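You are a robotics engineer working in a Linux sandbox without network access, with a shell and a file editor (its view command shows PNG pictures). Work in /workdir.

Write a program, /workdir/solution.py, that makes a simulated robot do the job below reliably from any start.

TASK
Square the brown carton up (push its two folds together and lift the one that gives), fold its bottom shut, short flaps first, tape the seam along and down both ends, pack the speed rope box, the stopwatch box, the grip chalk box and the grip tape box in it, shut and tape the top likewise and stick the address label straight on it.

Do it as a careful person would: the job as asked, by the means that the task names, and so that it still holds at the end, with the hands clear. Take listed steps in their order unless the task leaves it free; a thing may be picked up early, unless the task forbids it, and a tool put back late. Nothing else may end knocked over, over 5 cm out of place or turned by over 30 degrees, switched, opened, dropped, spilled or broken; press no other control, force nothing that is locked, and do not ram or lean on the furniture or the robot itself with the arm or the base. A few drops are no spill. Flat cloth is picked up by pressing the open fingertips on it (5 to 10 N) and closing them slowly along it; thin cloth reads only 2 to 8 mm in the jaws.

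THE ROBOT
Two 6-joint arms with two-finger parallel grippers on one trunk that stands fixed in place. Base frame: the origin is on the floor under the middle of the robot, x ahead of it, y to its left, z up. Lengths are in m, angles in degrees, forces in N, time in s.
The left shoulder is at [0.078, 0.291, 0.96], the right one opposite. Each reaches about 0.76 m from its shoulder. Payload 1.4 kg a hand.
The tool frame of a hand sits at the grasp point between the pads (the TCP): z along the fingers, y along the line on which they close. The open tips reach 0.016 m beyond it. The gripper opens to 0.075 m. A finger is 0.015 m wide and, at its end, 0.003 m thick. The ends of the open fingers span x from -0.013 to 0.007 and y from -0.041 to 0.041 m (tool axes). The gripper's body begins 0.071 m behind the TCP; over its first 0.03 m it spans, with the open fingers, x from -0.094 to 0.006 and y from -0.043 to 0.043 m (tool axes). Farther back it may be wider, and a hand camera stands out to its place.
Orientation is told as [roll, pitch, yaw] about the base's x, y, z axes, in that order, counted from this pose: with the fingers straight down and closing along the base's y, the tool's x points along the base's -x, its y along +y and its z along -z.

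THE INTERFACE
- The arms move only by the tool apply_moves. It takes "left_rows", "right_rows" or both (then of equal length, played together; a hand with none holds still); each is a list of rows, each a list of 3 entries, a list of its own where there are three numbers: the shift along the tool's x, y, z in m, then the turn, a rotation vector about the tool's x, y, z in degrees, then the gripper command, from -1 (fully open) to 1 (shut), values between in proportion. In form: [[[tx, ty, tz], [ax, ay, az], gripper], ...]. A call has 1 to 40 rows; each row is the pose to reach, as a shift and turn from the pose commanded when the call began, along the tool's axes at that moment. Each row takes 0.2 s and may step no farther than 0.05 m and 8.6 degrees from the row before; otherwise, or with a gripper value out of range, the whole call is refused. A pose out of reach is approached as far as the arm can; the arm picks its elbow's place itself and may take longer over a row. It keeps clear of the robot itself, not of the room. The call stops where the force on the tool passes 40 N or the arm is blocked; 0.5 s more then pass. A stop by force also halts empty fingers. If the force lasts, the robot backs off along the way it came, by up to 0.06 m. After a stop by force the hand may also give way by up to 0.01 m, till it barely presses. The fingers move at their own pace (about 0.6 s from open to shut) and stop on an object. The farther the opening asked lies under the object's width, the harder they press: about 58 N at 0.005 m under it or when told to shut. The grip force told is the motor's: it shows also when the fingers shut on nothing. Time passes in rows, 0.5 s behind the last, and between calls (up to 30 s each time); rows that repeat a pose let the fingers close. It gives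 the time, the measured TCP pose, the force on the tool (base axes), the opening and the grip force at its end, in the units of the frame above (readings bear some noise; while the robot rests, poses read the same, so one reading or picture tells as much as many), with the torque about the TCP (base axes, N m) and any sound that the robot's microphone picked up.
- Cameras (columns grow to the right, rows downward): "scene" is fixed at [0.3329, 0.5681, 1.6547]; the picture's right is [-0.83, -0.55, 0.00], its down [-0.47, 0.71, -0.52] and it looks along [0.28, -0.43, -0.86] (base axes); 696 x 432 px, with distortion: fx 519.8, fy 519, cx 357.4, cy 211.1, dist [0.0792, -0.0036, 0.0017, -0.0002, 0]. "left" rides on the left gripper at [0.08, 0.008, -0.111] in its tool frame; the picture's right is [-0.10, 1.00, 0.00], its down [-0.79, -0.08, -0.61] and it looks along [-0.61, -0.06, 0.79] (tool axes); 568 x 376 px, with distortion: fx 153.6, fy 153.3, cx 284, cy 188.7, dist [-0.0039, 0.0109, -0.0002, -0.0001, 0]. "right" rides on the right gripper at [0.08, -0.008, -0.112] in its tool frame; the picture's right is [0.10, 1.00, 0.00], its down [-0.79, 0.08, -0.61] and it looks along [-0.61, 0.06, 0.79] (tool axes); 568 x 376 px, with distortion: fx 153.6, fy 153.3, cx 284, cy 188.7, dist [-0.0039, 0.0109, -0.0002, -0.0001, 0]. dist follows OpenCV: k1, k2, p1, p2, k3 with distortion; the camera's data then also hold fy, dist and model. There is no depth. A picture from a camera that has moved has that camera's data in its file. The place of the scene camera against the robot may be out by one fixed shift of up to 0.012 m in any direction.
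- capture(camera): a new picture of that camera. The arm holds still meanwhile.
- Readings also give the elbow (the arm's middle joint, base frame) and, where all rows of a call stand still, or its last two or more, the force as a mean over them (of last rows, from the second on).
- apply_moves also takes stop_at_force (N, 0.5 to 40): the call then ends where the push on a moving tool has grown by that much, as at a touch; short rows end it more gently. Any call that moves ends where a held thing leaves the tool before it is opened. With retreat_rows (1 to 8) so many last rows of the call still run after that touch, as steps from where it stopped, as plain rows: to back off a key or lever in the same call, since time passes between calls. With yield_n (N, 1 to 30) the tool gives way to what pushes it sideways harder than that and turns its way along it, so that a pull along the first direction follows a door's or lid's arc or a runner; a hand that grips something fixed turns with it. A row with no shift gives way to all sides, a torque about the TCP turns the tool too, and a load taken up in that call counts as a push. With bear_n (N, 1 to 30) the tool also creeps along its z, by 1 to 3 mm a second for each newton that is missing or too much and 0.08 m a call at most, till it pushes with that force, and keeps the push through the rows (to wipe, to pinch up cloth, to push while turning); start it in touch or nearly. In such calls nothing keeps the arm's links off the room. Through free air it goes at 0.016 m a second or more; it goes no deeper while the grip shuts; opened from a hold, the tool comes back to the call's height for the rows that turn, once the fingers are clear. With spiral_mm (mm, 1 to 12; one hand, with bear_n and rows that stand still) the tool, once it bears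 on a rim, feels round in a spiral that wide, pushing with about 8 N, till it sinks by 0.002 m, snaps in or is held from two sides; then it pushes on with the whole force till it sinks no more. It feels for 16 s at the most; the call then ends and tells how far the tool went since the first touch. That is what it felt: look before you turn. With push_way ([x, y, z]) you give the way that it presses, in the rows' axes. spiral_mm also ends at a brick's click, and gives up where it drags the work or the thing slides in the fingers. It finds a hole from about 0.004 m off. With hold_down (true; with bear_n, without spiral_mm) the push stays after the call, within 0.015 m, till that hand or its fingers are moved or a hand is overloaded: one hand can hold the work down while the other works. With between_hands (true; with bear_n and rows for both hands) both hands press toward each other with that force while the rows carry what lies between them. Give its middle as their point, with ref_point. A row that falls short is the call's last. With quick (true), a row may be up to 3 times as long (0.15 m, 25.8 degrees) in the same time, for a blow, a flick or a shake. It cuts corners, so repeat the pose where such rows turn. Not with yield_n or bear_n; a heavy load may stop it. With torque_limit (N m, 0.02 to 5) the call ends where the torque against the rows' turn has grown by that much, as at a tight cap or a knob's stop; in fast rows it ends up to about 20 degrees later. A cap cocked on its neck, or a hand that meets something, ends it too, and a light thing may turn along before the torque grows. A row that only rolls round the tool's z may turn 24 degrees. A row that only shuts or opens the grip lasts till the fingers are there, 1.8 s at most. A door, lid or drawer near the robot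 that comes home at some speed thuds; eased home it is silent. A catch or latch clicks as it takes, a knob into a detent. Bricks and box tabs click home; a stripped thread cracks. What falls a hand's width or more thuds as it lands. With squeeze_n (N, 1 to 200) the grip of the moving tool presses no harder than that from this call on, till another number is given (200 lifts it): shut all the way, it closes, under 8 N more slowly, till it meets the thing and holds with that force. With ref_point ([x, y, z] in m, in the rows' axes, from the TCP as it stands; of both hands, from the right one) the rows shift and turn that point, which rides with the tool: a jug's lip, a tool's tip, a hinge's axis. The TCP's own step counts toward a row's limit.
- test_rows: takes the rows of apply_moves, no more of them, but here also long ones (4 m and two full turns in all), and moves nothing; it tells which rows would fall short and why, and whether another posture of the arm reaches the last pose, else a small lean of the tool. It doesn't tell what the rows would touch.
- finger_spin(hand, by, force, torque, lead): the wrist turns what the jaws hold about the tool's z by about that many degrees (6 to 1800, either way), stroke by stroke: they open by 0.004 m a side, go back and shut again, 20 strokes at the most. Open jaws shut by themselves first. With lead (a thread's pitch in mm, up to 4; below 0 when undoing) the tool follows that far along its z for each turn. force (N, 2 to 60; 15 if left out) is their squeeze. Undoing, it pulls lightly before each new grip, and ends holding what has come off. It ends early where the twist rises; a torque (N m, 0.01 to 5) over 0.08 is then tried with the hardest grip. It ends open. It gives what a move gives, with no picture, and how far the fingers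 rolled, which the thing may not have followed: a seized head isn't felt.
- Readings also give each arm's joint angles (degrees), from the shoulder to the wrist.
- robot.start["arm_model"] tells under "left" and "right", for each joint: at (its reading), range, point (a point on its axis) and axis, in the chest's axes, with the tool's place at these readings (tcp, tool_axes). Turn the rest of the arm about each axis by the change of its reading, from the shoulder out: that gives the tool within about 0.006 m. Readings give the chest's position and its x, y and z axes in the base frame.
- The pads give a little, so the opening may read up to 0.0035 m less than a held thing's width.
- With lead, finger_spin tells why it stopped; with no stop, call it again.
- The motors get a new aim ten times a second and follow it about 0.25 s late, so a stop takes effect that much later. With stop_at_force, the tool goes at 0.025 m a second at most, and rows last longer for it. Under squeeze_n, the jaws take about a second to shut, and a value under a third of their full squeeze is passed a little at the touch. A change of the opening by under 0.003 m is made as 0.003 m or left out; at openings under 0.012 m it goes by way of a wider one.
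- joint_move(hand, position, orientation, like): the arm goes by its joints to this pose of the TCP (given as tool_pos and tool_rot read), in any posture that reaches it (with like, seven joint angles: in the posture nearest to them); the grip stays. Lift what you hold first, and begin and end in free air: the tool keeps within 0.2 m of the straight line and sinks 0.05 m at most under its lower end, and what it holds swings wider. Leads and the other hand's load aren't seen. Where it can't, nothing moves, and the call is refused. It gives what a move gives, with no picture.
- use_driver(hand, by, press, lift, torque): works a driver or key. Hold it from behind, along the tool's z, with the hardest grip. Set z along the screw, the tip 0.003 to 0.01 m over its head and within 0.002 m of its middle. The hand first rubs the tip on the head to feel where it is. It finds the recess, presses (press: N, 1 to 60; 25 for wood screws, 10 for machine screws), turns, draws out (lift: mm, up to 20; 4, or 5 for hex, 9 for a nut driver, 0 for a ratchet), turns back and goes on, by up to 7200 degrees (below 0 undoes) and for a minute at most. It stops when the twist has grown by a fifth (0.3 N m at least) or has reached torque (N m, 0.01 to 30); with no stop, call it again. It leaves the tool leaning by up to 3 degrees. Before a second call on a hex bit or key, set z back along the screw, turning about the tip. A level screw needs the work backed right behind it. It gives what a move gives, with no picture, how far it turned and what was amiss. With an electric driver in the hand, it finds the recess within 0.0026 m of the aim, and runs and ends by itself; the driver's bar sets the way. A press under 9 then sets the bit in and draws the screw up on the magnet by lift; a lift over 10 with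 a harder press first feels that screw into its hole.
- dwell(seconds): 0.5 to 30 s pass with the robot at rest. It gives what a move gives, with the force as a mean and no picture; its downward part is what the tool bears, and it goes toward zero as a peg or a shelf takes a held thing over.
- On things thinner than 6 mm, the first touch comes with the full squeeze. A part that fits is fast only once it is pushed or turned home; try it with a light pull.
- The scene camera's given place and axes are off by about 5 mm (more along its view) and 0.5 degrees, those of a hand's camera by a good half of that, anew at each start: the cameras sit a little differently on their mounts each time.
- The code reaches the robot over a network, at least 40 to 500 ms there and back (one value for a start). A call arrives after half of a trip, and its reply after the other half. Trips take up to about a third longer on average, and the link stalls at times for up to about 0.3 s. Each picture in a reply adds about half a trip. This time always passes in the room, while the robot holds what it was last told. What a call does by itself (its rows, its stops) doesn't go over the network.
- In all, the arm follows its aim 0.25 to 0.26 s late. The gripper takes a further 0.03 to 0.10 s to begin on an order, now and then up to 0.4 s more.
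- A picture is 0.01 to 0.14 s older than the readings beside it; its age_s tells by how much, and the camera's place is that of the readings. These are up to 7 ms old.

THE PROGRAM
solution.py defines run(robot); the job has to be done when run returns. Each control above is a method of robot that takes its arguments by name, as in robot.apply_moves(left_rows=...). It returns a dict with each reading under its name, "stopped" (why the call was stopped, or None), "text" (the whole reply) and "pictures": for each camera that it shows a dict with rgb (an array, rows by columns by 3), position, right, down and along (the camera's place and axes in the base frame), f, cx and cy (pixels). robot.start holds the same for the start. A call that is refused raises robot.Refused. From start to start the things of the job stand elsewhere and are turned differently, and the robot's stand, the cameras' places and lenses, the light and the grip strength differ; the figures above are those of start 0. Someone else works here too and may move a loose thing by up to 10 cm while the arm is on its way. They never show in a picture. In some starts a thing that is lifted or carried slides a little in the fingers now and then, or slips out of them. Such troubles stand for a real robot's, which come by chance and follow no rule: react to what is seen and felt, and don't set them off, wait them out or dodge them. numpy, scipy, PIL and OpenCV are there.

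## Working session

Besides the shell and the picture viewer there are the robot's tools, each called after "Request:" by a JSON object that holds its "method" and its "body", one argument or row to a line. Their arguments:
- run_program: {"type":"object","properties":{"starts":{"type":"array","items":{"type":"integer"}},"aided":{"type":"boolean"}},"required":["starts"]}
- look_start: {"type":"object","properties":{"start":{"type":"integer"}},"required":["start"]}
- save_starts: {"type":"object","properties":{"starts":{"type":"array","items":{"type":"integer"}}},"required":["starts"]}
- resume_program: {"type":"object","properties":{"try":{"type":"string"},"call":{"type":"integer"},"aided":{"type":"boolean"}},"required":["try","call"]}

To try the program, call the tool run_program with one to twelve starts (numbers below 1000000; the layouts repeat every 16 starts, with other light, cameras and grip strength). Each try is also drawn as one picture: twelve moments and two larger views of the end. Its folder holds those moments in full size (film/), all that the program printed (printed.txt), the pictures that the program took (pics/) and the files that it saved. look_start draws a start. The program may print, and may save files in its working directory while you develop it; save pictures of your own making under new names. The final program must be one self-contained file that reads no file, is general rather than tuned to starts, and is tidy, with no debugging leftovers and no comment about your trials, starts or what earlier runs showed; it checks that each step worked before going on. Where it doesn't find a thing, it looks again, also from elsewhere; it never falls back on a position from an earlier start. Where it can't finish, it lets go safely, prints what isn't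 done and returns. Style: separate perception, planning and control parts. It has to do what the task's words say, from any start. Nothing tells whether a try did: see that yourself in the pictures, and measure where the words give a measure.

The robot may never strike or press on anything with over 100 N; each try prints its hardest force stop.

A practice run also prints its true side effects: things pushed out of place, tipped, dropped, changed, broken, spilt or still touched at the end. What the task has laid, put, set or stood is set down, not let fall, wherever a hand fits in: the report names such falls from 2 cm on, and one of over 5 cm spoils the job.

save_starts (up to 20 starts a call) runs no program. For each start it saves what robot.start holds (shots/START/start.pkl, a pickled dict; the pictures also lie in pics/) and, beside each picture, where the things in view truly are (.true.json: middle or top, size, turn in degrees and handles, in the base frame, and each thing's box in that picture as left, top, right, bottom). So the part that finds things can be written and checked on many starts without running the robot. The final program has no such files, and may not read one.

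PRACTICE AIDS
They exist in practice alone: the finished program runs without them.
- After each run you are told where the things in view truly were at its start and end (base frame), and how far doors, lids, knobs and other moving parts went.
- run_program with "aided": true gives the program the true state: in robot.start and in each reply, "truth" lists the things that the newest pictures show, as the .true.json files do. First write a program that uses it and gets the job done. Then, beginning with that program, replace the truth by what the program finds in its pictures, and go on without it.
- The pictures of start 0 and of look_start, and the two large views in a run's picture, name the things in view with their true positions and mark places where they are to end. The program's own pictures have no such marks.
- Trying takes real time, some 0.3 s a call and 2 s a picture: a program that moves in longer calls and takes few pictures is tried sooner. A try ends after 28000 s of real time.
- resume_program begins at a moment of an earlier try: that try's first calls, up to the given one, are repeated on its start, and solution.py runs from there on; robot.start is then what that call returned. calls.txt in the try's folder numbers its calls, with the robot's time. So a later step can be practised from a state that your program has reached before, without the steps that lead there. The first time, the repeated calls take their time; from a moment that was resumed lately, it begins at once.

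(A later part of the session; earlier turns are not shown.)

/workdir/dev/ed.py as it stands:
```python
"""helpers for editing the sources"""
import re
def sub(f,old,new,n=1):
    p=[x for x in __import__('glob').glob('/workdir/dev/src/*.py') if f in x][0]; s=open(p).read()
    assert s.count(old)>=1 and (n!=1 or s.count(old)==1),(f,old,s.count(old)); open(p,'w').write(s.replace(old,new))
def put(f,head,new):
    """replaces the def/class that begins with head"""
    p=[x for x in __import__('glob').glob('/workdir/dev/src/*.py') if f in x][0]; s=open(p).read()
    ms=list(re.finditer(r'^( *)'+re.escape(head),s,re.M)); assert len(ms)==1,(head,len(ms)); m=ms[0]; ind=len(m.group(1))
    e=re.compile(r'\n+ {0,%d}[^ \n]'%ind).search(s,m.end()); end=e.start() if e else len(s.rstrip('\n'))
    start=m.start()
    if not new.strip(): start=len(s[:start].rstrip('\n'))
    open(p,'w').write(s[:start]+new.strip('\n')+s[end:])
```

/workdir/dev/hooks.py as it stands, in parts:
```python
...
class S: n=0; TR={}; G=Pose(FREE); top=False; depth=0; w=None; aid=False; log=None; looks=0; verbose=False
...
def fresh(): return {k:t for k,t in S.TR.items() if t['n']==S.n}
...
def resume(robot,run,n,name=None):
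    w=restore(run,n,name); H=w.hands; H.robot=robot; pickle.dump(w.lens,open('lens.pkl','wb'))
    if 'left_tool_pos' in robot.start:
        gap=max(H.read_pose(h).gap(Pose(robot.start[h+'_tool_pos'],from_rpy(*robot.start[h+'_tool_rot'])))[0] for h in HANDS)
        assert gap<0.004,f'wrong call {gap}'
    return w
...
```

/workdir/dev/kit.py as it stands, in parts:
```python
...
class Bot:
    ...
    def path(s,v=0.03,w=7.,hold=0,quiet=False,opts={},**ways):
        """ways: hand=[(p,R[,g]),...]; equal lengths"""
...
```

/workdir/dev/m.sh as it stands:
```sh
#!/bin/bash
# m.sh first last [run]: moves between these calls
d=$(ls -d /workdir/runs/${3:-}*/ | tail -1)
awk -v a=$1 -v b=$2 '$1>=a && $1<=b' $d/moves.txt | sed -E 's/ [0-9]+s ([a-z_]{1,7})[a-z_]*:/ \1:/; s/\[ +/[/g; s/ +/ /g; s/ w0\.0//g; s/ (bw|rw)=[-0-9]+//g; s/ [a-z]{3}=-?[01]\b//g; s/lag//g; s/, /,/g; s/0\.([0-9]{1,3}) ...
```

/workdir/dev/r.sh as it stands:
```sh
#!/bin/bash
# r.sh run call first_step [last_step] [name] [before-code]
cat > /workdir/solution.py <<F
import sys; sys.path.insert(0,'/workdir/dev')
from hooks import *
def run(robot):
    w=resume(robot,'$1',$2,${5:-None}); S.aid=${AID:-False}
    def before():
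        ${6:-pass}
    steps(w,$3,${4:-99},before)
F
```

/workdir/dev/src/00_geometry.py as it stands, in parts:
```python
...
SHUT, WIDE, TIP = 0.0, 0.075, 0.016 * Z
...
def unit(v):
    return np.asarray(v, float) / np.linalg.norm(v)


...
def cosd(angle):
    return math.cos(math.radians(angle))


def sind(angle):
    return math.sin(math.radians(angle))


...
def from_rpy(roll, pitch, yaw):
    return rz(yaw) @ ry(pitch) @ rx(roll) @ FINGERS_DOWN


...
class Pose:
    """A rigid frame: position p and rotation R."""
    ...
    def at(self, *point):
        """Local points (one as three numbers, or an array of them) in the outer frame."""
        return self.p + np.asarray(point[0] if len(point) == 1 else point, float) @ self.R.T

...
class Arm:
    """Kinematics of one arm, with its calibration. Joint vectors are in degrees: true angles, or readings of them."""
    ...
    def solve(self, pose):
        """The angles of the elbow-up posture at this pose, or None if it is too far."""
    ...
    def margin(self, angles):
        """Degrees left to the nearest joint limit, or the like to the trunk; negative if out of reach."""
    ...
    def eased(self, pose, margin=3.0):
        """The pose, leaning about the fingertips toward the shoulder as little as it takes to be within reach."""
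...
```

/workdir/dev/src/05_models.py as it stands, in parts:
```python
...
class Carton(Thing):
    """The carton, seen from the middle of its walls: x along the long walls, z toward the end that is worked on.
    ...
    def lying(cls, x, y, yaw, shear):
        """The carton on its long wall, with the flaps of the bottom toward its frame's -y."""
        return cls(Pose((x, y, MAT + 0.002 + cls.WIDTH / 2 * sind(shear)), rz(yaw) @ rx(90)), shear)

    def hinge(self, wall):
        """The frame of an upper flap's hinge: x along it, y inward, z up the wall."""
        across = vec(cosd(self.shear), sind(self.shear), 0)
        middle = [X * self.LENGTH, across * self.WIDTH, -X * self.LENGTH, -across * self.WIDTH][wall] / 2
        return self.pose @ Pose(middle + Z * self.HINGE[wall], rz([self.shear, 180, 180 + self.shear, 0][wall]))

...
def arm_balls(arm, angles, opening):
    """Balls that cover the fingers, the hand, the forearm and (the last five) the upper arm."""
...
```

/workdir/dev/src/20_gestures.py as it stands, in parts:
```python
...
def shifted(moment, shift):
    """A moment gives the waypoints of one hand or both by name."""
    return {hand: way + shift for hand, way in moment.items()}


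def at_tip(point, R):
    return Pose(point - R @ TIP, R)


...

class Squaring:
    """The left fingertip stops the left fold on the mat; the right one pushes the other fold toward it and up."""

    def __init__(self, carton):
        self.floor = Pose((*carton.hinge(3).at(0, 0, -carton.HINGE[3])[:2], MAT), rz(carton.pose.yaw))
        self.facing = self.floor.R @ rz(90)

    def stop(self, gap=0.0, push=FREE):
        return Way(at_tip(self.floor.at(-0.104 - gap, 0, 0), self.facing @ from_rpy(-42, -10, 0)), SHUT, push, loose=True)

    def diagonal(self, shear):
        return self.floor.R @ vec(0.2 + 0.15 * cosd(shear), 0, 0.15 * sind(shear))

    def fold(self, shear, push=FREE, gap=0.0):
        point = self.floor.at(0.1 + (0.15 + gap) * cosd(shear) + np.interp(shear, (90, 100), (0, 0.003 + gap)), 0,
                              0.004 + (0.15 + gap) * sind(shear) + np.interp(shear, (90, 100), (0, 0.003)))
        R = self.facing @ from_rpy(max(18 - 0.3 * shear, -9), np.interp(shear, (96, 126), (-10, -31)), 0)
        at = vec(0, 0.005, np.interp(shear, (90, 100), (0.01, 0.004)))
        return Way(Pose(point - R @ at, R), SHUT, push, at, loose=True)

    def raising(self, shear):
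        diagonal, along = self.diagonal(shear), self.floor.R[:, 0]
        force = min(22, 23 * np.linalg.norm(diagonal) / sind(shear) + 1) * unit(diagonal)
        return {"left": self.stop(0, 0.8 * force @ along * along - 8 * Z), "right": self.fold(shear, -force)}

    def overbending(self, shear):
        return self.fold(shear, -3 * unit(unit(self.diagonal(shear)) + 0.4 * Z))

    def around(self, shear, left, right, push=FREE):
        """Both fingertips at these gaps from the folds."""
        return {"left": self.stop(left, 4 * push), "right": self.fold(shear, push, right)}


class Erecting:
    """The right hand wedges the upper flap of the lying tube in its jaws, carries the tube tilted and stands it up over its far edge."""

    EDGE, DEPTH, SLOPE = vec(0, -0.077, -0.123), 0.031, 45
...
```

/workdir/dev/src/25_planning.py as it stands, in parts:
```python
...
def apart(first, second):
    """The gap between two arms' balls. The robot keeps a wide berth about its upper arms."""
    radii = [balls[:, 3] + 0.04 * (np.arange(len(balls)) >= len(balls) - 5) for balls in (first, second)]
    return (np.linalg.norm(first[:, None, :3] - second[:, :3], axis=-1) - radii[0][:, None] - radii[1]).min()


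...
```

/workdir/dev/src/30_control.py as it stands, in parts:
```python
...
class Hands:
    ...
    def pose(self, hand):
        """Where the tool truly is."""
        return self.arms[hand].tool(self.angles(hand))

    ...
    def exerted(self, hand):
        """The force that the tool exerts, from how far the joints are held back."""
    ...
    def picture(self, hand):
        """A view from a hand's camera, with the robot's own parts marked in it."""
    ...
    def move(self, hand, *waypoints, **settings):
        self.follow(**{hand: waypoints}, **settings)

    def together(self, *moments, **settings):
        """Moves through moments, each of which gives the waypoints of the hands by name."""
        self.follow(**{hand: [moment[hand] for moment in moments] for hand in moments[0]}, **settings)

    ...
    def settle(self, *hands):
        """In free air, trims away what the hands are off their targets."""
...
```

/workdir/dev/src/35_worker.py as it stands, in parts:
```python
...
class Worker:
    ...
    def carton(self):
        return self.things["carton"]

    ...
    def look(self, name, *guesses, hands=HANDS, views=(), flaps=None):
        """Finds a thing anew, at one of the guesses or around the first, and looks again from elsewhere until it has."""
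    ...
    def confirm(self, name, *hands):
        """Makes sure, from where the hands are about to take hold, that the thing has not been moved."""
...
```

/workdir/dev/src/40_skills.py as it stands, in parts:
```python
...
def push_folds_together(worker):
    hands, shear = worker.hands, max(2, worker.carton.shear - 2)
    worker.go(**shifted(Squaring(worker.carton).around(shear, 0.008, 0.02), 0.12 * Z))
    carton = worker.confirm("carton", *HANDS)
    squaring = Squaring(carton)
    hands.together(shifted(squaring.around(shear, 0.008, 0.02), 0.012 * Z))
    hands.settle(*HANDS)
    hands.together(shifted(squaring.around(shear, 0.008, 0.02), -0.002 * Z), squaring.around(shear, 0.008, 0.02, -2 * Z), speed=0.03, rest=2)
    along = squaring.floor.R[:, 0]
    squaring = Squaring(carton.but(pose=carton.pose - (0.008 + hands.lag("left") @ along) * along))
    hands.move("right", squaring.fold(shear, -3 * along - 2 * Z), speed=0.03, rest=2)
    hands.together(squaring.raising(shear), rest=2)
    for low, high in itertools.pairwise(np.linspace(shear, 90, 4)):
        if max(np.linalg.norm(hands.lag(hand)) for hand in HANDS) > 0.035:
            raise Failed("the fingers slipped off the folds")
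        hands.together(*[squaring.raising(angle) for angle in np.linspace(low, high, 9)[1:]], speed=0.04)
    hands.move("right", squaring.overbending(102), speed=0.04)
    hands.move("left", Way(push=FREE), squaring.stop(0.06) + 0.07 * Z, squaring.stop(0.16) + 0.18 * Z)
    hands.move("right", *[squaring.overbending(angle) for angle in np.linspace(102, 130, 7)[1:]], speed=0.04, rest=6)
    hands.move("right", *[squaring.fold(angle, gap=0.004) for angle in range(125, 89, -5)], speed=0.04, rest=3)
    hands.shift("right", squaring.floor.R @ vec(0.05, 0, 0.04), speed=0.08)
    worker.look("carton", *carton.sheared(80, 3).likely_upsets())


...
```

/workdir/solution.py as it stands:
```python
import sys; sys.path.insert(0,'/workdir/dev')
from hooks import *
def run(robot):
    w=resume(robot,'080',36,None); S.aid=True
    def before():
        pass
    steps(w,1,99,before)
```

```bash
cd /workdir/dev; export OMP_NUM_THREADS=1 OPENBLAS_NUM_THREADS=1; cat > /tmp/a.py <<'E'
import sys; sys.path.insert(0,'/workdir/dev')
from dk import *
A=Arm('right');L=Arm('left')
for x,y,yaw in ((.47,-.095,-101),(.42,-.1,-90),(.5,-.1,-75),(.45,0,-90),(.45,-.15,-110)):
    c=Carton.lying(x,y,yaw,3.4); s=Squaring(c)
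    for sh,pitch in((95,-10),(102,-14),(115,-23),(130,-31)):
        p=s.fold(sh).pose.at(TIP); out=[]
        for roll in(-9,-18,-25,-32):
            P=at_tip(p,s.facing@from_rpy(roll,pitch,0)); q=A.solve(P)
            ql=L.solve(L.eased(s.stop().pose))
            out.append(f'{A.margin(q):5.1f}/{apart(arm_balls(A,q,0),arm_balls(L,ql,0))*1e3:4.0f}' if q is not None else 'None')
        print(x,y,yaw,sh,*out)
E
python /tmp/a.py; sed -n '/^class Arm/,/^class Camera/p' src/00_geometry.py
```

```text
0.47 -0.095 -101 95  15.3/ 186   0.9/ 169 None None
0.47 -0.095 -101 102  19.2/ 172   4.1/ 154 None None
0.47 -0.095 -101 115  28.4/ 140  11.9/ 123 None None
0.47 -0.095 -101 130  36.8/ 100  17.9/  83 None None
0.42 -0.1 -90 95  26.6/ 186  18.3/ 169  10.7/ 155   1.7/ 142
0.42 -0.1 -90 102  31.0/ 172  21.9/ 154  13.6/ 141   3.7/ 127
0.42 -0.1 -90 115  41.2/ 140  30.4/ 123  20.4/ 109   8.6/  96
0.42 -0.1 -90 130  34.6/ 100  34.8/  83  26.4/  70  12.2/  57
0.5 -0.1 -75 95  16.6/ 186  11.2/ 169   4.4/ 155 None
0.5 -0.1 -75 102  25.0/ 172  19.5/ 154  13.4/ 141   3.8/ 127
0.5 -0.1 -75 115  42.0/ 140  35.7/ 123  29.2/ 109  20.6/  96
0.5 -0.1 -75 130  52.1/ 100  49.7/  83  42.0/  70  32.2/  57
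0.45 0 -90 95   0.9/ 186 None None None
0.45 0 -90 102   7.0/ 172 None None None
0.45 0 -90 115  19.0/ 140 None None None
0.45 0 -90 130  28.3/ 100 None None None
0.45 -0.15 -110 95  22.4/ 186  11.2/ 169   1.0/ 155 -12.3/ 142
0.45 -0.15 -110 102  25.6/ 172  13.5/ 154   2.3/ 141 -13.0/ 127
0.45 -0.15 -110 115  33.1/ 140  18.9/ 123   5.7/ 109 -17.1/  96
0.45 -0.15 -110 130  40.2/ 100  23.6/  83   7.5/  70 None
class Arm:
    """Kinematics of one arm, with its calibration. Joint vectors are in degrees: true angles, or readings of them."""

    LOW = vec(-148, -88, 17, -88, 2, -118)
    HIGH = vec(173, 118, 175, 88, 178, 118)
    UPPER, FORE, WRIST = 0.264, vec(-0.06, 0, 0.245), 0.074
    TOOL = vec(0.044, 0, 0.1663)
    FLEX = vec(0.035, 0.035, 0.04, 0.55, 0.7, 0.5)  # degrees for each N m that the motors do not notice

    def __init__(self, name):
        self.name = name
        self.side = SIDE[name]
        self.base = self.nominal_base = Pose((0.06, -0.3 * self.side, 0.96))
        self.offsets = np.zeros(6)
        self.mount = self.nominal_mount = None

    def chain(self, angles, base=None):
        """Shoulder, elbow and the two wrist points, and the tool's pose."""
        s, base = self.side, base or self.base
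        R = base.R @ rz(s * angles[0])
        shoulder = base.p + 0.02 * R[:, 0]
        R = R @ ry(angles[1])
        elbow = shoulder + self.UPPER * R[:, 2]
        R = R @ ry(angles[2])
        wrist = elbow + R @ self.FORE
        R = R @ ry(angles[3])
        cuff = wrist + self.WRIST * R[:, 2]
        R = R @ rx(s * (angles[4] - 90)) @ rz(s * angles[5])
        return np.array([shoulder, elbow, wrist, cuff]), Pose(cuff + R @ self.TOOL, R)

    def tool(self, angles):
        return self.chain(angles)[1]

    def nominal(self, readings):
        """The pose that the robot tells at these readings."""
        return self.chain(readings, self.nominal_base)[1]

    def solve(self, pose):
        """The angles of the elbow-up posture at this pose, or None if it is too far."""
        s = self.side
        w = self.base.local(pose.p - pose.R @ self.TOOL)
        turn = atand(w[1], w[0])
        M = rz(-turn) @ self.base.R.T @ pose.R
        swing, pitch = atand(-M[1, 2], math.hypot(M[0, 2], M[2, 2])), atand(M[0, 2], M[2, 2])
        N = (ry(pitch) @ rx(swing)).T @ M
        r = math.hypot(w[0], w[1]) - 0.02 - self.WRIST * sind(pitch)
        z = w[2] - self.WRIST * cosd(pitch)
        fore = math.hypot(*self.FORE)
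        c = (r * r + z * z - self.UPPER ** 2 - fore ** 2) / (2 * self.UPPER * fore)
        if abs(c) > 1:
            return None
        bend = math.degrees(math.acos(c))
        lift = atand(r, z) - atand(fore * sind(bend), self.UPPER + fore * cosd(bend))
        elbow = bend - atand(self.FORE[0], self.FORE[2])
        return vec(s * turn, lift, elbow, wrap(pitch - lift - elbow), 90 + s * swing, s * atand(N[1, 0], N[0, 0]))

    def jacobian(self, angles):
        """Motion of the tool (linear, angular) for a radian of each joint."""
        (shoulder, elbow, wrist, cuff), tool = self.chain(angles)
        pitch = self.base.R @ rz(self.side * angles[0])[:, 1]
        swing = np.cross(pitch, unit(cuff - wrist))
        points = np.array([self.base.p, shoulder, elbow, wrist, cuff, cuff])
        turns = np.array([self.side * Z, pitch, pitch, pitch, self.side * swing, self.side * tool.R[:, 2]])
        return np.hstack([np.cross(turns, tool.p - points), turns]).T

    def weight(self, angles):
        """The torques with which the motors bear the arm itself."""
        joints, tool = self.chain(angles)
        points = np.vstack([(joints[1:] + joints[:-1]) / 2, joints[3], tool.at(-0.035, 0, -0.1)])
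        wrenches = vec(11.8, 8.8, 4.4, 3.4, 7.4)[:, None] * np.hstack([np.tile(Z, (5, 1)), np.cross(points - tool.p, Z)])
        return np.r_[0, np.triu(self.jacobian(angles).T[1:] @ wrenches.T).sum(1)]

    def margin(self, angles):
        """Degrees left to the nearest joint limit, or the like to the trunk; negative if out of reach."""
        if angles is None:
            return -99.0
        joints, tool = self.chain(angles)
        points = np.vstack([joints[2:], tool.at([(0.08, 0, -0.125), (-0.06, 0.03, -0.09), (-0.06, -0.03, -0.09)])])
        points[:, 1] = abs(points[:, 1])
        trunk = np.linalg.norm(np.maximum(points - (0.103, 0.267, 0.83), 0), axis=1) - (0.11, 0.101, 0.085, 0.115, 0.115)
        readings = angles - self.offsets
        return min((readings - self.LOW).min(), (self.HIGH - readings).min(), 300 * trunk.min())

    def reaches(self, pose):
        return self.margin(self.solve(pose))

    def eased(self, pose, margin=3.0):
        """The pose, leaning about the fingertips toward the shoulder as little as it takes to be within reach."""
        across, tips = unit(np.cross(pose.p - self.base.p, Z)), pose.at(TIP)
        for lean in range(0, 41, 2):
            R = rotation(lean * across) @ pose.R
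            if self.reaches(Pose(tips - R @ TIP, R)) >= margin:
                return Pose(tips - R @ TIP, R)
        return pose


class Camera:
```

```bash
cd /workdir/dev; export OMP_NUM_THREADS=1 OPENBLAS_NUM_THREADS=1; cat > /tmp/e.py <<'E'
import sys; sys.path.insert(0,'/workdir/dev')
from ed import *
put('20_','class Squaring:','''
class Squaring:
    """The left fingertip stops the left fold on the mat; the right one pushes the other fold toward it and up."""

    def __init__(self, carton):
        self.floor = Pose((*carton.hinge(3).at(0, 0, -carton.HINGE[3])[:2], MAT), rz(carton.pose.yaw))
        self.facing, self.start = self.floor.R @ rz(90), carton.shear

    def stop(self, gap=0.0, push=FREE):
        return Way(at_tip(self.floor.at(-0.104 - gap, 0, 0), self.facing @ from_rpy(-42, -10, 0)), SHUT, push, loose=True)

    def diagonal(self, shear):
        return self.floor.R @ unit(vec(0.2 + 0.15 * cosd(shear), 0, 0.15 * sind(shear)))

    def fold(self, shear, push=FREE, gap=0.0):
        point = self.floor.at(0.1 + (0.15 + gap) * cosd(shear) + np.interp(shear, (80, 100), (0, 0.003 + gap)), 0,
                              0.004 + (0.15 + gap) * sind(shear) + np.interp(shear, (80, 100), (0, 0.003)))
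        R = self.facing @ from_rpy(np.interp(shear, (0, 60, 95), (18, 0, -18)), np.interp(shear, (50, 95, 126), (-10, -22, -31)), 0)
        at = vec(0, 0.005, np.interp(shear, (30, 90), (0.01, 0.004)))
        return Way(Pose(point - R @ at, R), SHUT, push, at, loose=True)

    def raising(self, shear):
        """A carton that has been raised before gives way at first with no force."""
        force = np.interp(shear, (15, 30, 60, 90), (22, 14, 7, 4)) * (1 if self.start < 15 else min(1, 0.25 + (shear - self.start) / 40))
        along = self.floor.R[:, 0]
        return {"left": self.stop(0, 0.8 * force * (self.diagonal(shear) @ along) * along - 8 * Z),
                "right": self.fold(shear, -force * self.diagonal(shear))}

    def overbending(self, shear):
        """Pressed from above, the tube stays in place by itself."""
        return self.fold(shear, -1.5 * self.floor.R[:, 0] - 4.5 * Z)

    def around(self, shear, left, right, push=FREE):
        """Both fingertips at these gaps from the folds."""
        return {"left": self.stop(left, 4 * push), "right": self.fold(shear, push, right)}
''')
sub('40_','''    hands.move("right", squaring.overbending(102), speed=0.04)
''','''    hands.move("right", squaring.overbending(103), speed=0.04, rest=3)
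''')
sub('40_','np.linspace(102, 130, 7)','np.linspace(103, 130, 7)')
E
python /tmp/e.py; AID=True ./r.sh 080 36 1 2
```

```text
(no output)
```

Request:
{"method": "resume_program", "body": {
  "try": "080_start3",
  "call": 36,
  "aided": true
}}

```text
start 3: the program ran to its end; ended at 278 s after 109 calls; force stops 0; side effects: none; picture: runs/083_start3/film.png
truly, at the start (base frame, m): brown carton middle [0.482, -0.024, 0.724], turned -102.0 degrees; speed rope box middle [0.516, 0.324, 0.738], turned 65.0 degrees; brown carton inside top [0.441, -0.016, 0.8], turned -102.0 degrees; stopwatch box middle [0.387, 0.178, 0.735], turned 100.0 degrees; grip chalk box middle [0.701, -0.032, 0.738], turned -16.0 degrees; grip tape box middle [0.638, 0.22, 0.737], turned 117.0 degrees; address label middle [0.746, -0.263, 0.795], turned -77.0 degrees; brown carton back bottom flap middle [0.367, -0.153, 0.733], turned to 0.0 degrees (shut 90.0, open 0.0); brown carton left bottom flap middle [0.406, 0.017, 0.73], turned to 0.0 degrees (shut 90.0, open 0.0); brown carton back wall middle [0.451, -0.171, 0.733], turned to 178.0 degrees (shut 90.0, open 0.0); brown carton front bottom flap middle [0.397, -0.007, 0.724], turned to 0.0 degrees (shut 90.0, open 0.0); brown carton left wall middle [0.487, 0.0, 0.73], turned to 2.0 degrees (shut 90.0, open 0.0); brown carton back top flap middle [0.536, -0.189, 0.733], turned to 0.0 degrees (shut 90.0, open 0.0); brown carton left top flap middle [0.568, -0.016, 0.73], turned to 0.0 degrees (shut 90.0, open 0.0); brown carton front top flap middle [0.567, -0.042, 0.724], turned to 0.0 degrees (shut 90.0, open 0.0); red tape gun middle [0.51, -0.42, 0.749], turned 1.0 degrees
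truly, at the end (base frame, m): brown carton middle [0.525, 0.098, 0.724], turned -108.0 degrees; speed rope box middle [0.516, 0.324, 0.738], turned 65.0 degrees; brown carton inside top [0.485, 0.111, 0.8], turned -108.0 degrees; stopwatch box middle [0.382, 0.22, 0.734], turned 120.0 degrees; grip chalk box middle [0.701, -0.032, 0.738], turned -16.0 degrees; grip tape box middle [0.638, 0.22, 0.737], turned 117.0 degrees; address label middle [0.746, -0.263, 0.795], turned -77.0 degrees; brown carton right wall middle [0.47, -0.068, 0.726], turned to 2.0 degrees (shut 90.0, open 0.0); brown carton left wall middle [0.533, 0.122, 0.73], turned to 2.0 degrees (shut 90.0, open 0.0); brown carton back wall middle [0.478, -0.044, 0.733], turned to 178.0 degrees (shut 90.0, open 0.0); brown carton right bottom flap middle [0.391, -0.042, 0.727], turned to 0.6 degrees (shut 90.0, open 0.0); brown carton left bottom flap middle [0.455, 0.148, 0.731], turned to -0.7 degrees (shut 90.0, open 0.0); brown carton left top flap middle [0.611, 0.096, 0.731], turned to -0.5 degrees (shut 90.0, open 0.0); brown carton back bottom flap middle [0.396, -0.017, 0.733], turned to -0.5 degrees (shut 90.0, open 0.0); brown carton back top flap middle [0.56, -0.071, 0.733], turned to -0.5 degrees (shut 90.0, open 0.0); brown carton front bottom flap middle [0.443, 0.125, 0.724], turned to 0.7 degrees (shut 90.0, open 0.0)
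truly, parts that move: brown carton back bottom flap turns from 90 (shut) to 0 (open) degrees: 0 at the start, -0.5 to 0 on the way, -0.5 at the end; brown carton left bottom flap turns from 90 (shut) to 0 (open) degrees: 0 at the start, -1 to 0 on the way, -0.7 at the end; brown carton back wall turns from 90 (shut) to 0 (open) degrees: 178 at the start, 177.8 to 178 on the way, 178 at the end; brown carton front bottom flap turns from 90 (shut) to 0 (open) degrees: 0 at the start, 0 to 1.1 on the way, 0.7 at the end; brown carton left wall turns from 90 (shut) to 0 (open) degrees: 2 at the start, 2 to 2.1 on the way, 2 at the end; brown carton back top flap turns from 90 (shut) to 0 (open) degrees: 0 at the start, -0.8 to 0 on the way, -0.5 at the end; brown carton left top flap turns from 90 (shut) to 0 (open) degrees: 0 at the start, -0.9 to 0 on the way, -0.5 at the end; brown carton front top flap turns from 90 (shut) to 0 (open) degrees: 0 at the start, 0 to 0.8 on the way, 0.8 at the end
While trying to square the carton up: the fingers slipped off the folds
While trying to square the carton up: the fingers slipped off the folds
While trying to square the carton up: stopped in row 12 (right hand): the arm was blocked; the commanded pose is now the measured one
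While trying to square the carton up: stopped in row 12 (right hand): the arm was blocked; the commanded pose is now the measured one
While trying to square the carton up: stopped in row 12 (right hand): the arm was blocked; the commanded pose is now the measured one
While trying to square the carton up: stopped in row 12 (right hand): the arm was blocked; the commanded pose is now the measured one
STOPPED could not square the carton up
```

```bash
cd /workdir/dev; ./m.sh 36 72 083; head -30 ../runs/083*/trace.txt; ./m.sh 36 52 081
```

```text
37 push_fo:123 l [1 4 5] F[0 1 1] | [.482,-.024,.724] y-102 t0 lw=2
38 push_fo:123 r [3 -2 5] F[0 -1 2] | [.482,-.024,.724] y-102 t0 lw=2
41 push_fo:126 l [6 2 4] F[1 1 1] r [1 -2 1] F[0 0 1] | [.482,-.024,.724] y-102 t0 lw=2
42 push_fo:127 l [0 0 1] F[0 0 0] r [1 1 1] F[0 0 0] | [.482,-.024,.724] y-102 t0 lw=2
43 push_fo:128 l [1 0 0] F[0 0 -8] r [5 0 5] F[0 0 0] | [.482,-.024,.724] y-102 t0 lw=2
44 push_fo:131 r [7 17 4] F[2 7 -6] | [.482,-.024,.724] y-102 t0 lw=2
45 push_fo:132 l [18 24 1] F[-3 -10 -4] r [9 20 5] F[6 25 -4] | [.48,-.038,.724] y-101 t0 lw=2
46 push_fo:136 l [8 -1 0] F[-2 -12 -12] r [13 7 8] F[3 14 0] | [.484,-.01,.744] y-102 t11 lw=2
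47 push_fo:136 l [7 -2 0] F[-1 -7 -12] r [26 40 4] F[4 12 -4] | [.484,-.005,.759] y-103 t21 lw=2
48 square_:179 l [2 -11 -1] F[1 -4 -5] | [.488,.005,.759] y-104 t21 lw=2
49 square_:179 l [-6 -27 20] F[-1 -5 0] | [.498,.038,.794] y-104 t12 lw=2
50 square_:179 r [13 14 5] F[1 2 1] | [.502,.032,.797] y-104 t11 lw=2
51 square_:179 r [1 4 2] F[0 1 1] | [.494,.009,.724] y-103 t0 lw=2
54 push_fo:123 l [-1 -2 -2] F[0 -1 -1] | [.494,.009,.724] y-103 t0 lw=2
55 push_fo:123 r [-1 4 -3] F[0 1 -2] | [.494,.009,.724] y-103 t0 lw=2
58 push_fo:126 l [3 -1 3] F[0 0 0] r [0 3 2] F[0 1 -2] | [.494,.009,.724] y-103 t0 lw=2
59 push_fo:127 l [0 0 2] F[0 0 0] r [3 -1 4] F[0 -1 3] | [.494,.009,.724] y-103 t0 lw=2
60 push_fo:127 l [-1 0 2] F[0 0 0] r [4 1 3] F[0 0 0] | [.494,.009,.724] y-103 t0 lw=2
61 push_fo:127 r [0 -1 -2] F[0 0 0] | [.494,.009,.724] y-103 t0 lw=2
62 push_fo:128 l [1 0 -1] F[0 0 -8] r [7 1 3] F[0 0 0] | [.494,.009,.724] y-103 t0 lw=2
63 push_fo:131 r [3 -7 1] F[1 1 -1] | [.496,.022,.724] y-103 t0 lw=2
64 push_fo:132 l [4 1 0] F[-4 -17 -7] r [3 -7 1] F[4 19 2] | [.498,.022,.724] y-103 t0 lw=2
65 push_fo:136 l [-1 -6 0] F[-2 -12 -10] r [13 0 6] F[4 12 -1] | [.498,.03,.743] y-105 t11 lw=2
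66 push_fo:136 l [-2 -6 -1] F[-1 -7 -10] r [24 34 5] F[4 11 -3] | [.5,.033,.758] y-105 t20 lw=2
67 square_:179 l [-5 -14 -2] F[0 -4 -4] | [.503,.042,.758] y-106 t20 lw=2
68 square_:179 l [-11 -26 16] F[-2 -4 1] | [.511,.071,.795] y-105 t11 lw=2
69 square_:179 r [10 17 3] F[1 2 1] | [.514,.063,.799] y-105 t11 lw=2
70 square_:179 r [1 4 2] F[0 1 1] | [.504,.042,.724] y-108 t0 lw=2
36 52s square_up
 36 52s push_folds_together
    ~40 carton 2v (0.471,-0.095,0.729) y-101 zz0.0 sh3 up[0 0 0 0] sup0.53 ERR -2,1,0 y0.1 t1 sh0 up[0 0 0 0] 0.3s 
  47 FAILED in push_folds_together: the fingers slipped off the folds
   PRINT While trying to square the carton up: the fingers slipped off the folds
 47 84s recover
    ~53 carton 2v (0.480,-0.062,0.729) y-103 zz0.0 sh4 up[-0 0 0 0] sup0.48 ERR -3,-3,-12 y-1.8 t18 sh1 up[-1 0 1 -1] 0.5s 
 53 94s push_folds_together
    ~57 carton 2v (0.481,-0.061,0.729) y-103 zz0.0 sh3 up[1 -0 -1 1] sup0.56 ERR -2,1,1 y0.1 t1 sh-0 up[0 0 0 0] 0.3s 
  66 FAILED in push_folds_together: the fingers slipped off the folds
   PRINT While trying to square the carton up: the fingers slipped off the folds
 66 128s recover
   !! 70 apply_moves None ['heard: thud']
    ~72 carton 2v (0.484,-0.027,0.730) y-108 zz0.0 sh4 up[1 -0 -1 1] sup0.51 ERR -4,-1,-11 y0.7 t18 sh1 up[0 0 -0 0] 0.5s 
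 72 138s push_folds_together
    ~76 carton 2v (0.486,-0.028,0.729) y-108 zz0.0 sh2 up[1 -0 -1 1] sup0.57 ERR -1,0,0 y-0.3 t1 sh-1 up[0 0 0 0] 0.3s 
   !! 83 apply_moves stopped in row 12 (right hand): the arm was blocked; the commanded pose is now the measured one ['stopped in row 12 (right hand): the arm was blocked; the commanded pose is now the measured one']
  85 FAILED in push_folds_together: stopped in row 12 (right hand): the arm was blocked; the commanded pose is now the measured one
   PRINT While trying to square the carton up: stopped in row 12 (right hand): the arm was blocked; the commanded pose is now the measured one
 85 165s recover
    ~91 carton 2v (0.490,-0.014,0.728) y-108 zz0.0 sh3 up[1 -0 -1 1] sup0.60 ERR -1,0,-1 y0.1 t1 sh-0 up[0 0 0 0] 0.5s 
 91 174s push_folds_together
    ~95 carton 2v (0.491,-0.017,0.728) y-108 zz0.0 sh4 up[1 -0 -1 1] sup0.54 ERR -0,-3,-0 y-0.4 t1 sh0 up[0 0 0 0] 0.3s 
   !! 102 apply_moves stopped in row 12 (right hand): the arm was blocked; the commanded pose is now the measured one ['stopped in row 12 (right hand): the arm was blocked; the commanded pose is now the measured one']
  104 FAILED in push_folds_together: stopped in row 12 (right hand): the arm was blocked; the commanded pose is now the measured one
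   PRINT While trying to square the carton up: stopped in row 12 (right hand): the arm was blocked; the commanded pose is now the measured one
 104 201s recover
    ~110 carton 2v (0.498,-0.003,0.729) y-107 zz0.0 sh4 up[1 -0 -1 1] sup0.58 ERR -1,-1,-0 y0.1 t1 sh0 up[0 0 0 0] 0.5s 
 110 210s push_folds_together
    ~114 carton 2v (0.499,-0.004,0.729) y-108 zz0.0 sh3 up[1 -0 -1 1] sup0.55 ERR -0,-2,0 y-0.4 t1 sh0 up[0 0 0 0] 0.3s 
37 push_fo:123 l [3 4 8] F[0 2 2] | [.482,-.024,.724] y-102 t0 lw=2
38 push_fo:123 r [1 -1 5] F[0 -1 2] | [.482,-.024,.724] y-102 t0 lw=2
41 push_fo:126 l [5 3 3] F[0 1 1] r [3 -1 3] F[0 0 0] | [.482,-.024,.724] y-102 t0 lw=2
42 push_fo:127 l [3 -1 3] F[0 0 0] r [1 -1 3] F[0 0 1] | [.482,-.024,.724] y-102 t0 lw=2
43 push_fo:127 l [2 -1 3] F[0 0 0] r [2 -1 4] F[0 -1 2] | [.482,-.024,.724] y-102 t0 lw=2
44 push_fo:127 l [2 -1 3] F[0 0 0] r [2 -1 4] F[0 0 1] | [.482,-.024,.724] y-102 t0 lw=2
45 push_fo:128 l [3 -10 -1] F[1 -4 -5] r [-2 3 -6] F[0 1 -1] | [.482,-.024,.724] y-102 t0 lw=2
46 push_fo:129 l [58 102 -50] F[1 4 0] r [-7 -114 -51] F[0 -4 0] | [.475,-.048,.724] y-101 t0 lw=2
47 push_fo:130 l [5 20 -9] F[-1 -1 -1] r [1 -8 10] F[0 0 1] | [.475,-.048,.724] y-101 t0 lw=2
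48 push_fo:130 l [6 17 -7] F[0 -1 -1] r [-3 -33 10] F[0 0 1] | [.475,-.048,.724] y-101 t0 lw=2
49 push_fo:131 r [3 -11 8] F[0 0 0] | [.475,-.048,.724] y-101 t0 lw=2
50 push_fo:132 l [-2 -4 -1] F[-1 -1 -1] | [.475,-.048,.724] y-101 t0 lw=2
51 push_fo:133 r [7 -9 13] F[0 0 1] | [.475,-.048,.724] y-101 t0 lw=2
52 push_fo:134 r [0 1 0] F[0 0 0] | [.475,-.048,.724] y-101 t0 lw=2
```

```bash
cd /workdir/dev; cat > /workdir/solution.py <<'E'
import sys; sys.path.insert(0,'/workdir/dev')
from hooks import *
def st(H,*a):
    T=fresh(); c=T.get('C'); print(*a,'lw',T.get('C left wall',{}).get('now'),'tilt',c and c['tilt'],c and c['centre'],*[f"{h[0]} lag{np.round(H.lag(h)*1e3).astype(int)} F{np.round(H.exerted(h)).astype(int)}" for h in HANDS]); return T.get('C left wall',{}).get('now',0)
def run(robot):
    w=resume(robot,'080',36); S.aid=True; H=w.hands; shear=2
    w.go(**shifted(Squaring(w.carton).around(shear, 0.008, 0.01), 0.12 * Z))
    carton = w.confirm("carton", *HANDS); q=Squaring(carton)
    H.together(shifted(q.around(shear, 0.008, 0.01), 0.012 * Z)); H.settle(*HANDS)
    H.together(shifted(q.around(shear, 0.008, 0.01), -0.002 * Z), q.around(shear, 0.008, 0.01, -2 * Z), speed=0.03, rest=2)
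    al=q.floor.R[:,0]
    def m(s,F):
        return {"left": q.stop(0, 0.9*F*al - 8 * Z), "right": q.fold(s, -F*q.diagonal(s))}
    H.together(m(2,10),rest=2); st(H,'in')
    for F in (5,9,13,17,21):
        H.together(m(2,F),rest=2); st(H,F,2)
        for s in (6,10,15,21):
            H.together(m(s,F),speed=0.04,rest=2)
            if st(H,F,s)>6: return
        H.together(m(2,F),speed=0.04,rest=2)
E
```

```text
(no output)
```

Request:
{"method": "resume_program", "body": {
  "try": "080_start3",
  "call": 36,
  "aided": true
}}

```text
start 3: the program ran to its end; ended at 105 s after 23 calls; force stops 0; side effects: pp carton is still touched; pp carton right is still touched; picture: runs/084_start3/film.png
truly, at the start (base frame, m): brown carton middle [0.482, -0.024, 0.724], turned -102.0 degrees; speed rope box middle [0.516, 0.324, 0.738], turned 65.0 degrees; brown carton inside top [0.441, -0.016, 0.8], turned -102.0 degrees; stopwatch box middle [0.387, 0.178, 0.735], turned 100.0 degrees; grip chalk box middle [0.701, -0.032, 0.738], turned -16.0 degrees; grip tape box middle [0.638, 0.22, 0.737], turned 117.0 degrees; address label middle [0.746, -0.263, 0.795], turned -77.0 degrees; brown carton back bottom flap middle [0.367, -0.153, 0.733], turned to 0.0 degrees (shut 90.0, open 0.0); brown carton left bottom flap middle [0.406, 0.017, 0.73], turned to 0.0 degrees (shut 90.0, open 0.0); brown carton back wall middle [0.451, -0.171, 0.733], turned to 178.0 degrees (shut 90.0, open 0.0); brown carton front bottom flap middle [0.397, -0.007, 0.724], turned to 0.0 degrees (shut 90.0, open 0.0); brown carton left wall middle [0.487, 0.0, 0.73], turned to 2.0 degrees (shut 90.0, open 0.0); brown carton back top flap middle [0.536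, -0.189, 0.733], turned to 0.0 degrees (shut 90.0, open 0.0); brown carton left top flap middle [0.568, -0.016, 0.73], turned to 0.0 degrees (shut 90.0, open 0.0); brown carton front top flap middle [0.567, -0.042, 0.724], turned to 0.0 degrees (shut 90.0, open 0.0); red tape gun middle [0.51, -0.42, 0.749], turned 1.0 degrees
truly, at the end (base frame, m): brown carton middle [0.483, -0.018, 0.724], turned -103.0 degrees; speed rope box middle [0.516, 0.324, 0.738], turned 65.0 degrees; brown carton inside top [0.442, -0.009, 0.801], turned -103.0 degrees; stopwatch box middle [0.387, 0.178, 0.735], turned 100.0 degrees; grip chalk box middle [0.701, -0.032, 0.738], turned -16.0 degrees; grip tape box middle [0.638, 0.22, 0.737], turned 117.0 degrees; address label middle [0.746, -0.263, 0.795], turned -77.0 degrees; brown carton right wall middle [0.444, -0.189, 0.733], turned to 7.2 degrees (shut 90.0, open 0.0); brown carton left wall middle [0.488, 0.007, 0.737], turned to 7.2 degrees (shut 90.0, open 0.0); brown carton back wall middle [0.45, -0.163, 0.747], turned to 172.8 degrees (shut 90.0, open 0.0); brown carton right bottom flap middle [0.364, -0.17, 0.733], turned to -0.0 degrees (shut 90.0, open 0.0); brown carton left bottom flap middle [0.408, 0.025, 0.737], turned to 0.0 degrees (shut 90.0, open 0.0); brown carton left top flap middle [0.569, -0.011, 0.737], turned to 0.0 degrees (shut 90.0, open 0.0); brown carton back bottom flap middle [0.366, -0.144, 0.747], turned to 0.0 degrees (shut 90.0, open 0.0); brown carton front bottom flap middle [0.398, 0.001, 0.724], turned to 0.0 degrees (shut 90.0, open 0.0); brown carton back top flap middle [0.534, -0.182, 0.746], turned to 0.0 degrees (shut 90.0, open 0.0)
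truly, parts that move: brown carton back bottom flap turns from 90 (shut) to 0 (open) degrees: 0 at the start, 0 to 0 on the way, 0 at the end; brown carton left bottom flap turns from 90 (shut) to 0 (open) degrees: 0 at the start, 0 to 0 on the way, 0 at the end; brown carton back wall turns from 90 (shut) to 0 (open) degrees: 178 at the start, 172.8 to 178 on the way, 172.8 at the end; brown carton front bottom flap turns from 90 (shut) to 0 (open) degrees: 0 at the start, 0 to 0 on the way, 0 at the end; brown carton left wall turns from 90 (shut) to 0 (open) degrees: 2 at the start, 2 to 7.2 on the way, 7.2 at the end; brown carton back top flap turns from 90 (shut) to 0 (open) degrees: 0 at the start, 0 to 0 on the way, 0 at the end; brown carton left top flap turns from 90 (shut) to 0 (open) degrees: 0 at the start, 0 to 0 on the way, 0 at the end; brown carton front top flap turns from 90 (shut) to 0 (open) degrees: 0 at the start, 0 to 0 on the way, 0 at the end
in lw 2.0 tilt 0 [0.482, -0.013, 0.724] l lag[ 2 -4 -1] F[ -1 -11 -10] r lag[  1 -11   0] F[1 7 2]
5 2 lw 2.0 tilt 0 [0.482, -0.014, 0.724] l lag[ 2 -5  0] F[ -1  -6 -10] r lag[  1 -10  -1] F[1 3 1]
5 6 lw 2.0 tilt 1 [0.481, -0.014, 0.726] l lag[ 2 -5  0] F[ -1  -6 -10] r lag[  4 -11   2] F[1 2 2]
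5 10 lw 2.0 tilt 3 [0.481, -0.013, 0.729] l lag[ 2 -5  0] F[ -1  -6 -10] r lag[  4 -10   2] F[1 2 2]
5 15 lw 2.0 tilt 5 [0.481, -0.013, 0.732] l lag[ 1 -5 -1] F[ -1  -6 -10] r lag[ 3 -8  2] F[1 3 1]
5 21 lw 2.0 tilt 7 [0.481, -0.013, 0.736] l lag[ 1 -5 -1] F[ -1  -6 -10] r lag[ 5 -6  3] F[1 3 2]
9 2 lw 2.0 tilt 0 [0.483, -0.014, 0.724] l lag[ 2 -4 -1] F[ -1  -9 -10] r lag[  0 -11   0] F[1 6 1]
9 6 lw 2.0 tilt 1 [0.482, -0.014, 0.726] l lag[ 2 -4 -1] F[ -1  -9 -10] r lag[  5 -11   3] F[1 6 4]
9 10 lw 2.0 tilt 3 [0.482, -0.014, 0.729] l lag[ 2 -4 -1] F[ -1  -9 -10] r lag[  5 -10   3] F[1 6 3]
9 15 lw 2.0 tilt 5 [0.482, -0.013, 0.732] l lag[ 2 -4 -1] F[ -1  -9 -10] r lag[ 6 -8  3] F[2 7 2]
9 21 lw 2.0 tilt 7 [0.482, -0.013, 0.736] l lag[ 2 -3 -1] F[-1 -9 -9] r lag[ 8 -6  5] F[2 7 2]
13 2 lw 2.0 tilt 0 [0.485, -0.014, 0.724] l lag[ 0 -3  0] F[ -2 -12  -9] r lag[  0 -11   0] F[ 2 10  1]
13 6 lw 2.0 tilt 1 [0.483, -0.018, 0.725] l lag[ 1  0 -1] F[ -2 -11  -8] r lag[ 8 -7  4] F[ 2 11  4]
13 10 lw 7.2 tilt 0 [0.483, -0.018, 0.724] l lag[ 1  1 -1] F[ -2 -11  -8] r lag[ 8 -6  5] F[ 2 11  4]
```

```bash
cd /workdir/dev; cat > /workdir/solution.py <<'E'
import sys; sys.path.insert(0,'/workdir/dev')
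from hooks import *
def st(H):
    T=fresh(); c=T.get('C'); lw=T.get('C left wall',{}).get('now',0)
    return lw,f"lw{lw} t{c and c['tilt']} "+' '.join(f"{h[0]}{np.round(H.lag(h)*1e3).astype(int)} F{np.round(H.exerted(h)).astype(int)}" for h in HANDS)
def run(robot):
    w=resume(robot,'080',36); S.aid=True; H=w.hands
    w.go(**shifted(Squaring(w.carton).around(2, 0.008, 0.01), 0.12 * Z))
    for lr,rr,lift in ((-42,18,0),(-42,8,0),(-42,28,0),(-42,40,0),(-30,18,0),(-52,18,0),(-42,18,0.004),(-42,0,0),(-20,18,0),(-42,18,0)):
        carton = w.look("carton", views=[w.picture(h) for h in HANDS]).but(shear=3.4); q=Squaring(carton); al=q.floor.R[:,0]
        def m(s,F,gap=0,dz=8,rz_=0):
            l=Way(at_tip(q.floor.at(-0.104 - gap, 0, 0), q.facing @ from_rpy(lr, -10, 0)), SHUT, 0.9*F*al-dz*Z, loose=True)
            r=q.fold(s,-F*q.diagonal(s)-rz_*Z,gap); R=q.facing@from_rpy(rr,-10,0)
            return {"left":l,"right":Way(Pose(r.pose.at(r.at)-R@r.at+lift*Z,R),SHUT,r.push,r.at,True)}
        H.together(shifted(m(2,0,0.009), 0.012 * Z)); H.settle(*HANDS)
        H.together(shifted(m(2,0,0.009), -0.002 * Z*(lift==0)), m(2,0,0.009,8,2*(lift==0)), speed=0.03, rest=2)
        H.together(m(2,9),rest=2); H.together(m(2,6),m(10,6),speed=0.04,rest=2)
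        for F in (9,12,15,18,21):
            H.together(m(10,F),rest=2); lw,s=st(H)
            if lw>3: break
        print(lr,rr,lift,'F',F,s)
        H.together(m(10,5),m(2,5),m(2,0,0,0),m(2,0,0.009,0),shifted(m(2,0,0.009),0.1*Z),speed=0.05)
        print('   ',st(H)[0])
E
```

```text
(no output)
```

Request:
{"method": "resume_program", "body": {
  "try": "080_start3",
  "call": 36,
  "aided": true
}}

```text
start 3: the program crashed; ended at 293 s after 106 calls; force stops 0; side effects: pp carton is still touched; picture: runs/085_start3/film.png
truly, at the start (base frame, m): brown carton middle [0.482, -0.024, 0.724], turned -102.0 degrees; speed rope box middle [0.516, 0.324, 0.738], turned 65.0 degrees; brown carton inside top [0.441, -0.016, 0.8], turned -102.0 degrees; stopwatch box middle [0.387, 0.178, 0.735], turned 100.0 degrees; grip chalk box middle [0.701, -0.032, 0.738], turned -16.0 degrees; grip tape box middle [0.638, 0.22, 0.737], turned 117.0 degrees; address label middle [0.746, -0.263, 0.795], turned -77.0 degrees; brown carton back bottom flap middle [0.367, -0.153, 0.733], turned to 0.0 degrees (shut 90.0, open 0.0); brown carton left bottom flap middle [0.406, 0.017, 0.73], turned to 0.0 degrees (shut 90.0, open 0.0); brown carton back wall middle [0.451, -0.171, 0.733], turned to 178.0 degrees (shut 90.0, open 0.0); brown carton front bottom flap middle [0.397, -0.007, 0.724], turned to 0.0 degrees (shut 90.0, open 0.0); brown carton left wall middle [0.487, 0.0, 0.73], turned to 2.0 degrees (shut 90.0, open 0.0); brown carton back top flap middle [0.536, -0.189, 0.733], turned to 0.0 degrees (shut 90.0, open 0.0); brown carton left top flap middle [0.568, -0.016, 0.73], turned to 0.0 degrees (shut 90.0, open 0.0); brown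 carton front top flap middle [0.567, -0.042, 0.724], turned to 0.0 degrees (shut 90.0, open 0.0); red tape gun middle [0.51, -0.42, 0.749], turned 1.0 degrees
truly, at the end (base frame, m): brown carton middle [0.382, -0.176, 0.726], turned -64.0 degrees; speed rope box middle [0.516, 0.324, 0.738], turned 65.0 degrees; brown carton inside top [0.345, -0.196, 0.802], turned -64.0 degrees; stopwatch box middle [0.387, 0.178, 0.735], turned 100.0 degrees; grip chalk box middle [0.701, -0.032, 0.738], turned -16.0 degrees; grip tape box middle [0.638, 0.22, 0.737], turned 117.0 degrees; address label middle [0.746, -0.263, 0.795], turned -77.0 degrees; brown carton left wall middle [0.371, -0.154, 0.733], turned to 2.0 degrees (shut 90.0, open 0.0); red tape gun middle [0.536, -0.458, 0.749], turned -15.0 degrees; brown carton left top flap middle [0.445, -0.117, 0.733], turned to 0.0 degrees (shut 90.0, open 0.0); brown carton back wall middle [0.448, -0.311, 0.732], turned to 178.0 degrees (shut 90.0, open 0.0); brown carton back bottom flap middle [0.371, -0.349, 0.732], turned to 0.4 degrees (shut 90.0, open 0.0); brown carton front top flap middle [0.459, -0.138, 0.726], turned to 0.3 degrees (shut 90.0, open 0.0); brown carton left bottom flap middle [0.297, -0.19, 0.733], turned to -0.1 degrees (shut 90.0, open 0.0); brown carton back top flap middle [0.526, -0.272, 0.732], turned to 0.2 degrees (shut 90.0, open 0.0); brown carton front bottom flap middle [0.304, -0.214, 0.726], turned to 0.6 degrees (shut 90.0, open 0.0)
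truly, parts that move: brown carton back bottom flap turns from 90 (shut) to 0 (open) degrees: 0 at the start, 0 to 0.5 on the way, 0.4 at the end; brown carton left bottom flap turns from 90 (shut) to 0 (open) degrees: 0 at the start, -0.1 to 0.1 on the way, -0.1 at the end; brown carton back wall turns from 90 (shut) to 0 (open) degrees: 178 at the start, 170.5 to 178 on the way, 178 at the end; brown carton front bottom flap turns from 90 (shut) to 0 (open) degrees: 0 at the start, 0 to 0.6 on the way, 0.6 at the end; brown carton left wall turns from 90 (shut) to 0 (open) degrees: 2 at the start, 2 to 9.4 on the way, 2 at the end; brown carton back top flap turns from 90 (shut) to 0 (open) degrees: 0 at the start, 0 to 0.2 on the way, 0.2 at the end; brown carton left top flap turns from 90 (shut) to 0 (open) degrees: 0 at the start, 0 to 0.1 on the way, 0 at the end; brown carton front top flap turns from 90 (shut) to 0 (open) degrees: 0 at the start, 0 to 0.3 on the way, 0.3 at the end
-42 18 0 F 15 lw9.4 t0 l[-3 -3 -1] F[ -3 -14  -8] r[  3 -11   0] F[ 2 12  3]
    2.0
-42 8 0 F 12 lw3.5 t2 l[ 5  7 -1] F[-2 -8 -6] r[4 1 3] F[ 2 12  2]
    2.0
-42 28 0 F 12 lw4.1 t2 l[-5 -4 -1] F[ -3 -12  -9] r[  3 -12   1] F[2 8 2]
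    2.0
-42 40 0 F 12 lw8.2 t0 l[-2 -4 -1] F[ -3 -12  -9] r[  7 -11   2] F[2 8 1]
    2.0
-30 18 0 F 21 lw2.0 t0 l[ 64  93 -14] F[1 4 1] r[ -13 -107  -43] F[ 0 -4  0]
    0
-52 18 0 F 21 lw2.0 t3 l[ 1 -5 -1] F[  1 -21  -9] r[  7 -11   3] F[ 0 19  0]
    2.0
-42 18 0.004 F 21 lw2.0 t5 l[ 28  61 -26] F[1 2 1] r[  43 -121  -29] F[ 1 -4  1]
    0
Traceback (most recent call last):
  File "solution.py", line 19, in run
    H.together(m(10,F),rest=2); lw,s=st(H)
    ~~~~~~~~~~^^^^^^^^^^^^^^^^
  File "/workdir/dev/src/30_control.py", line 185, in together
    self.follow(**{hand: [moment[hand] for moment in moments] for hand in moments[0]}, **settings)
    ~~~~~~~~~~~^^^^^^^^^^^^^^^^^^^^^^^^^^^^^^^^^^^^^^^^^^^^^^^^^^^^^^^^^^^^^^^^^^^^^^^^^^^^^^^^^^^
  File "/workdir/dev/src/30_control.py", line 172, in follow
    self.play(tracks, rest, **(options or {}))
    ~~~~~~~~~^^^^^^^^^^^^^^^^^^^^^^^^^^^^^^^^^
  File "/workdir/dev/src/30_control.py", line 120, in play
    self.send(steps[begin:begin + 40], options)
    ~~~~~~~~~^^^^^^^^^^^^^^^^^^^^^^^^^^^^^^^^^^
  File "/workdir/dev/hooks.py", line 79, in send
    try: return _send(s,*a)
                ~~~~~^^^^^^
  File "/workdir/dev/src/30_control.py", line 134, in send
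    raise Failed(reply["stopped"] or "a pose was out of reach")
sol.Failed: stopped in row 6 (right hand): the arm was blocked; the commanded pose is now the measured one
```

```bash
cd /workdir; python - <<'E'
s=open('solution.py').read()
s=s.replace("for lr,rr,lift in ((-42,18,0),(-42,8,0),(-42,28,0),(-42,40,0),(-30,18,0),(-52,18,0),(-42,18,0.004),(-42,0,0),(-20,18,0),(-42,18,0)):",
"lift=0\n    for lr,lp,rr in ((-35,0,35),(-42,0,35),(-28,0,35),(-52,0,35),(-35,-10,35),(-42,-10,35),(-52,-10,35),(-35,5,35),(-22,0,35),(-35,0,45),(-35,0,25)):")
s=s.replace("from_rpy(lr, -10, 0)","from_rpy(lr, lp, 0)").replace("print(lr,rr,lift,","print(lr,lp,rr,").replace("(9,12,15,18,21)","(8,10,12,14,17,20)")
s=s.replace("        print('   ',st(H)[0])\n","")
open('solution.py','w').write(s)
E
```

```text
(no output)
```

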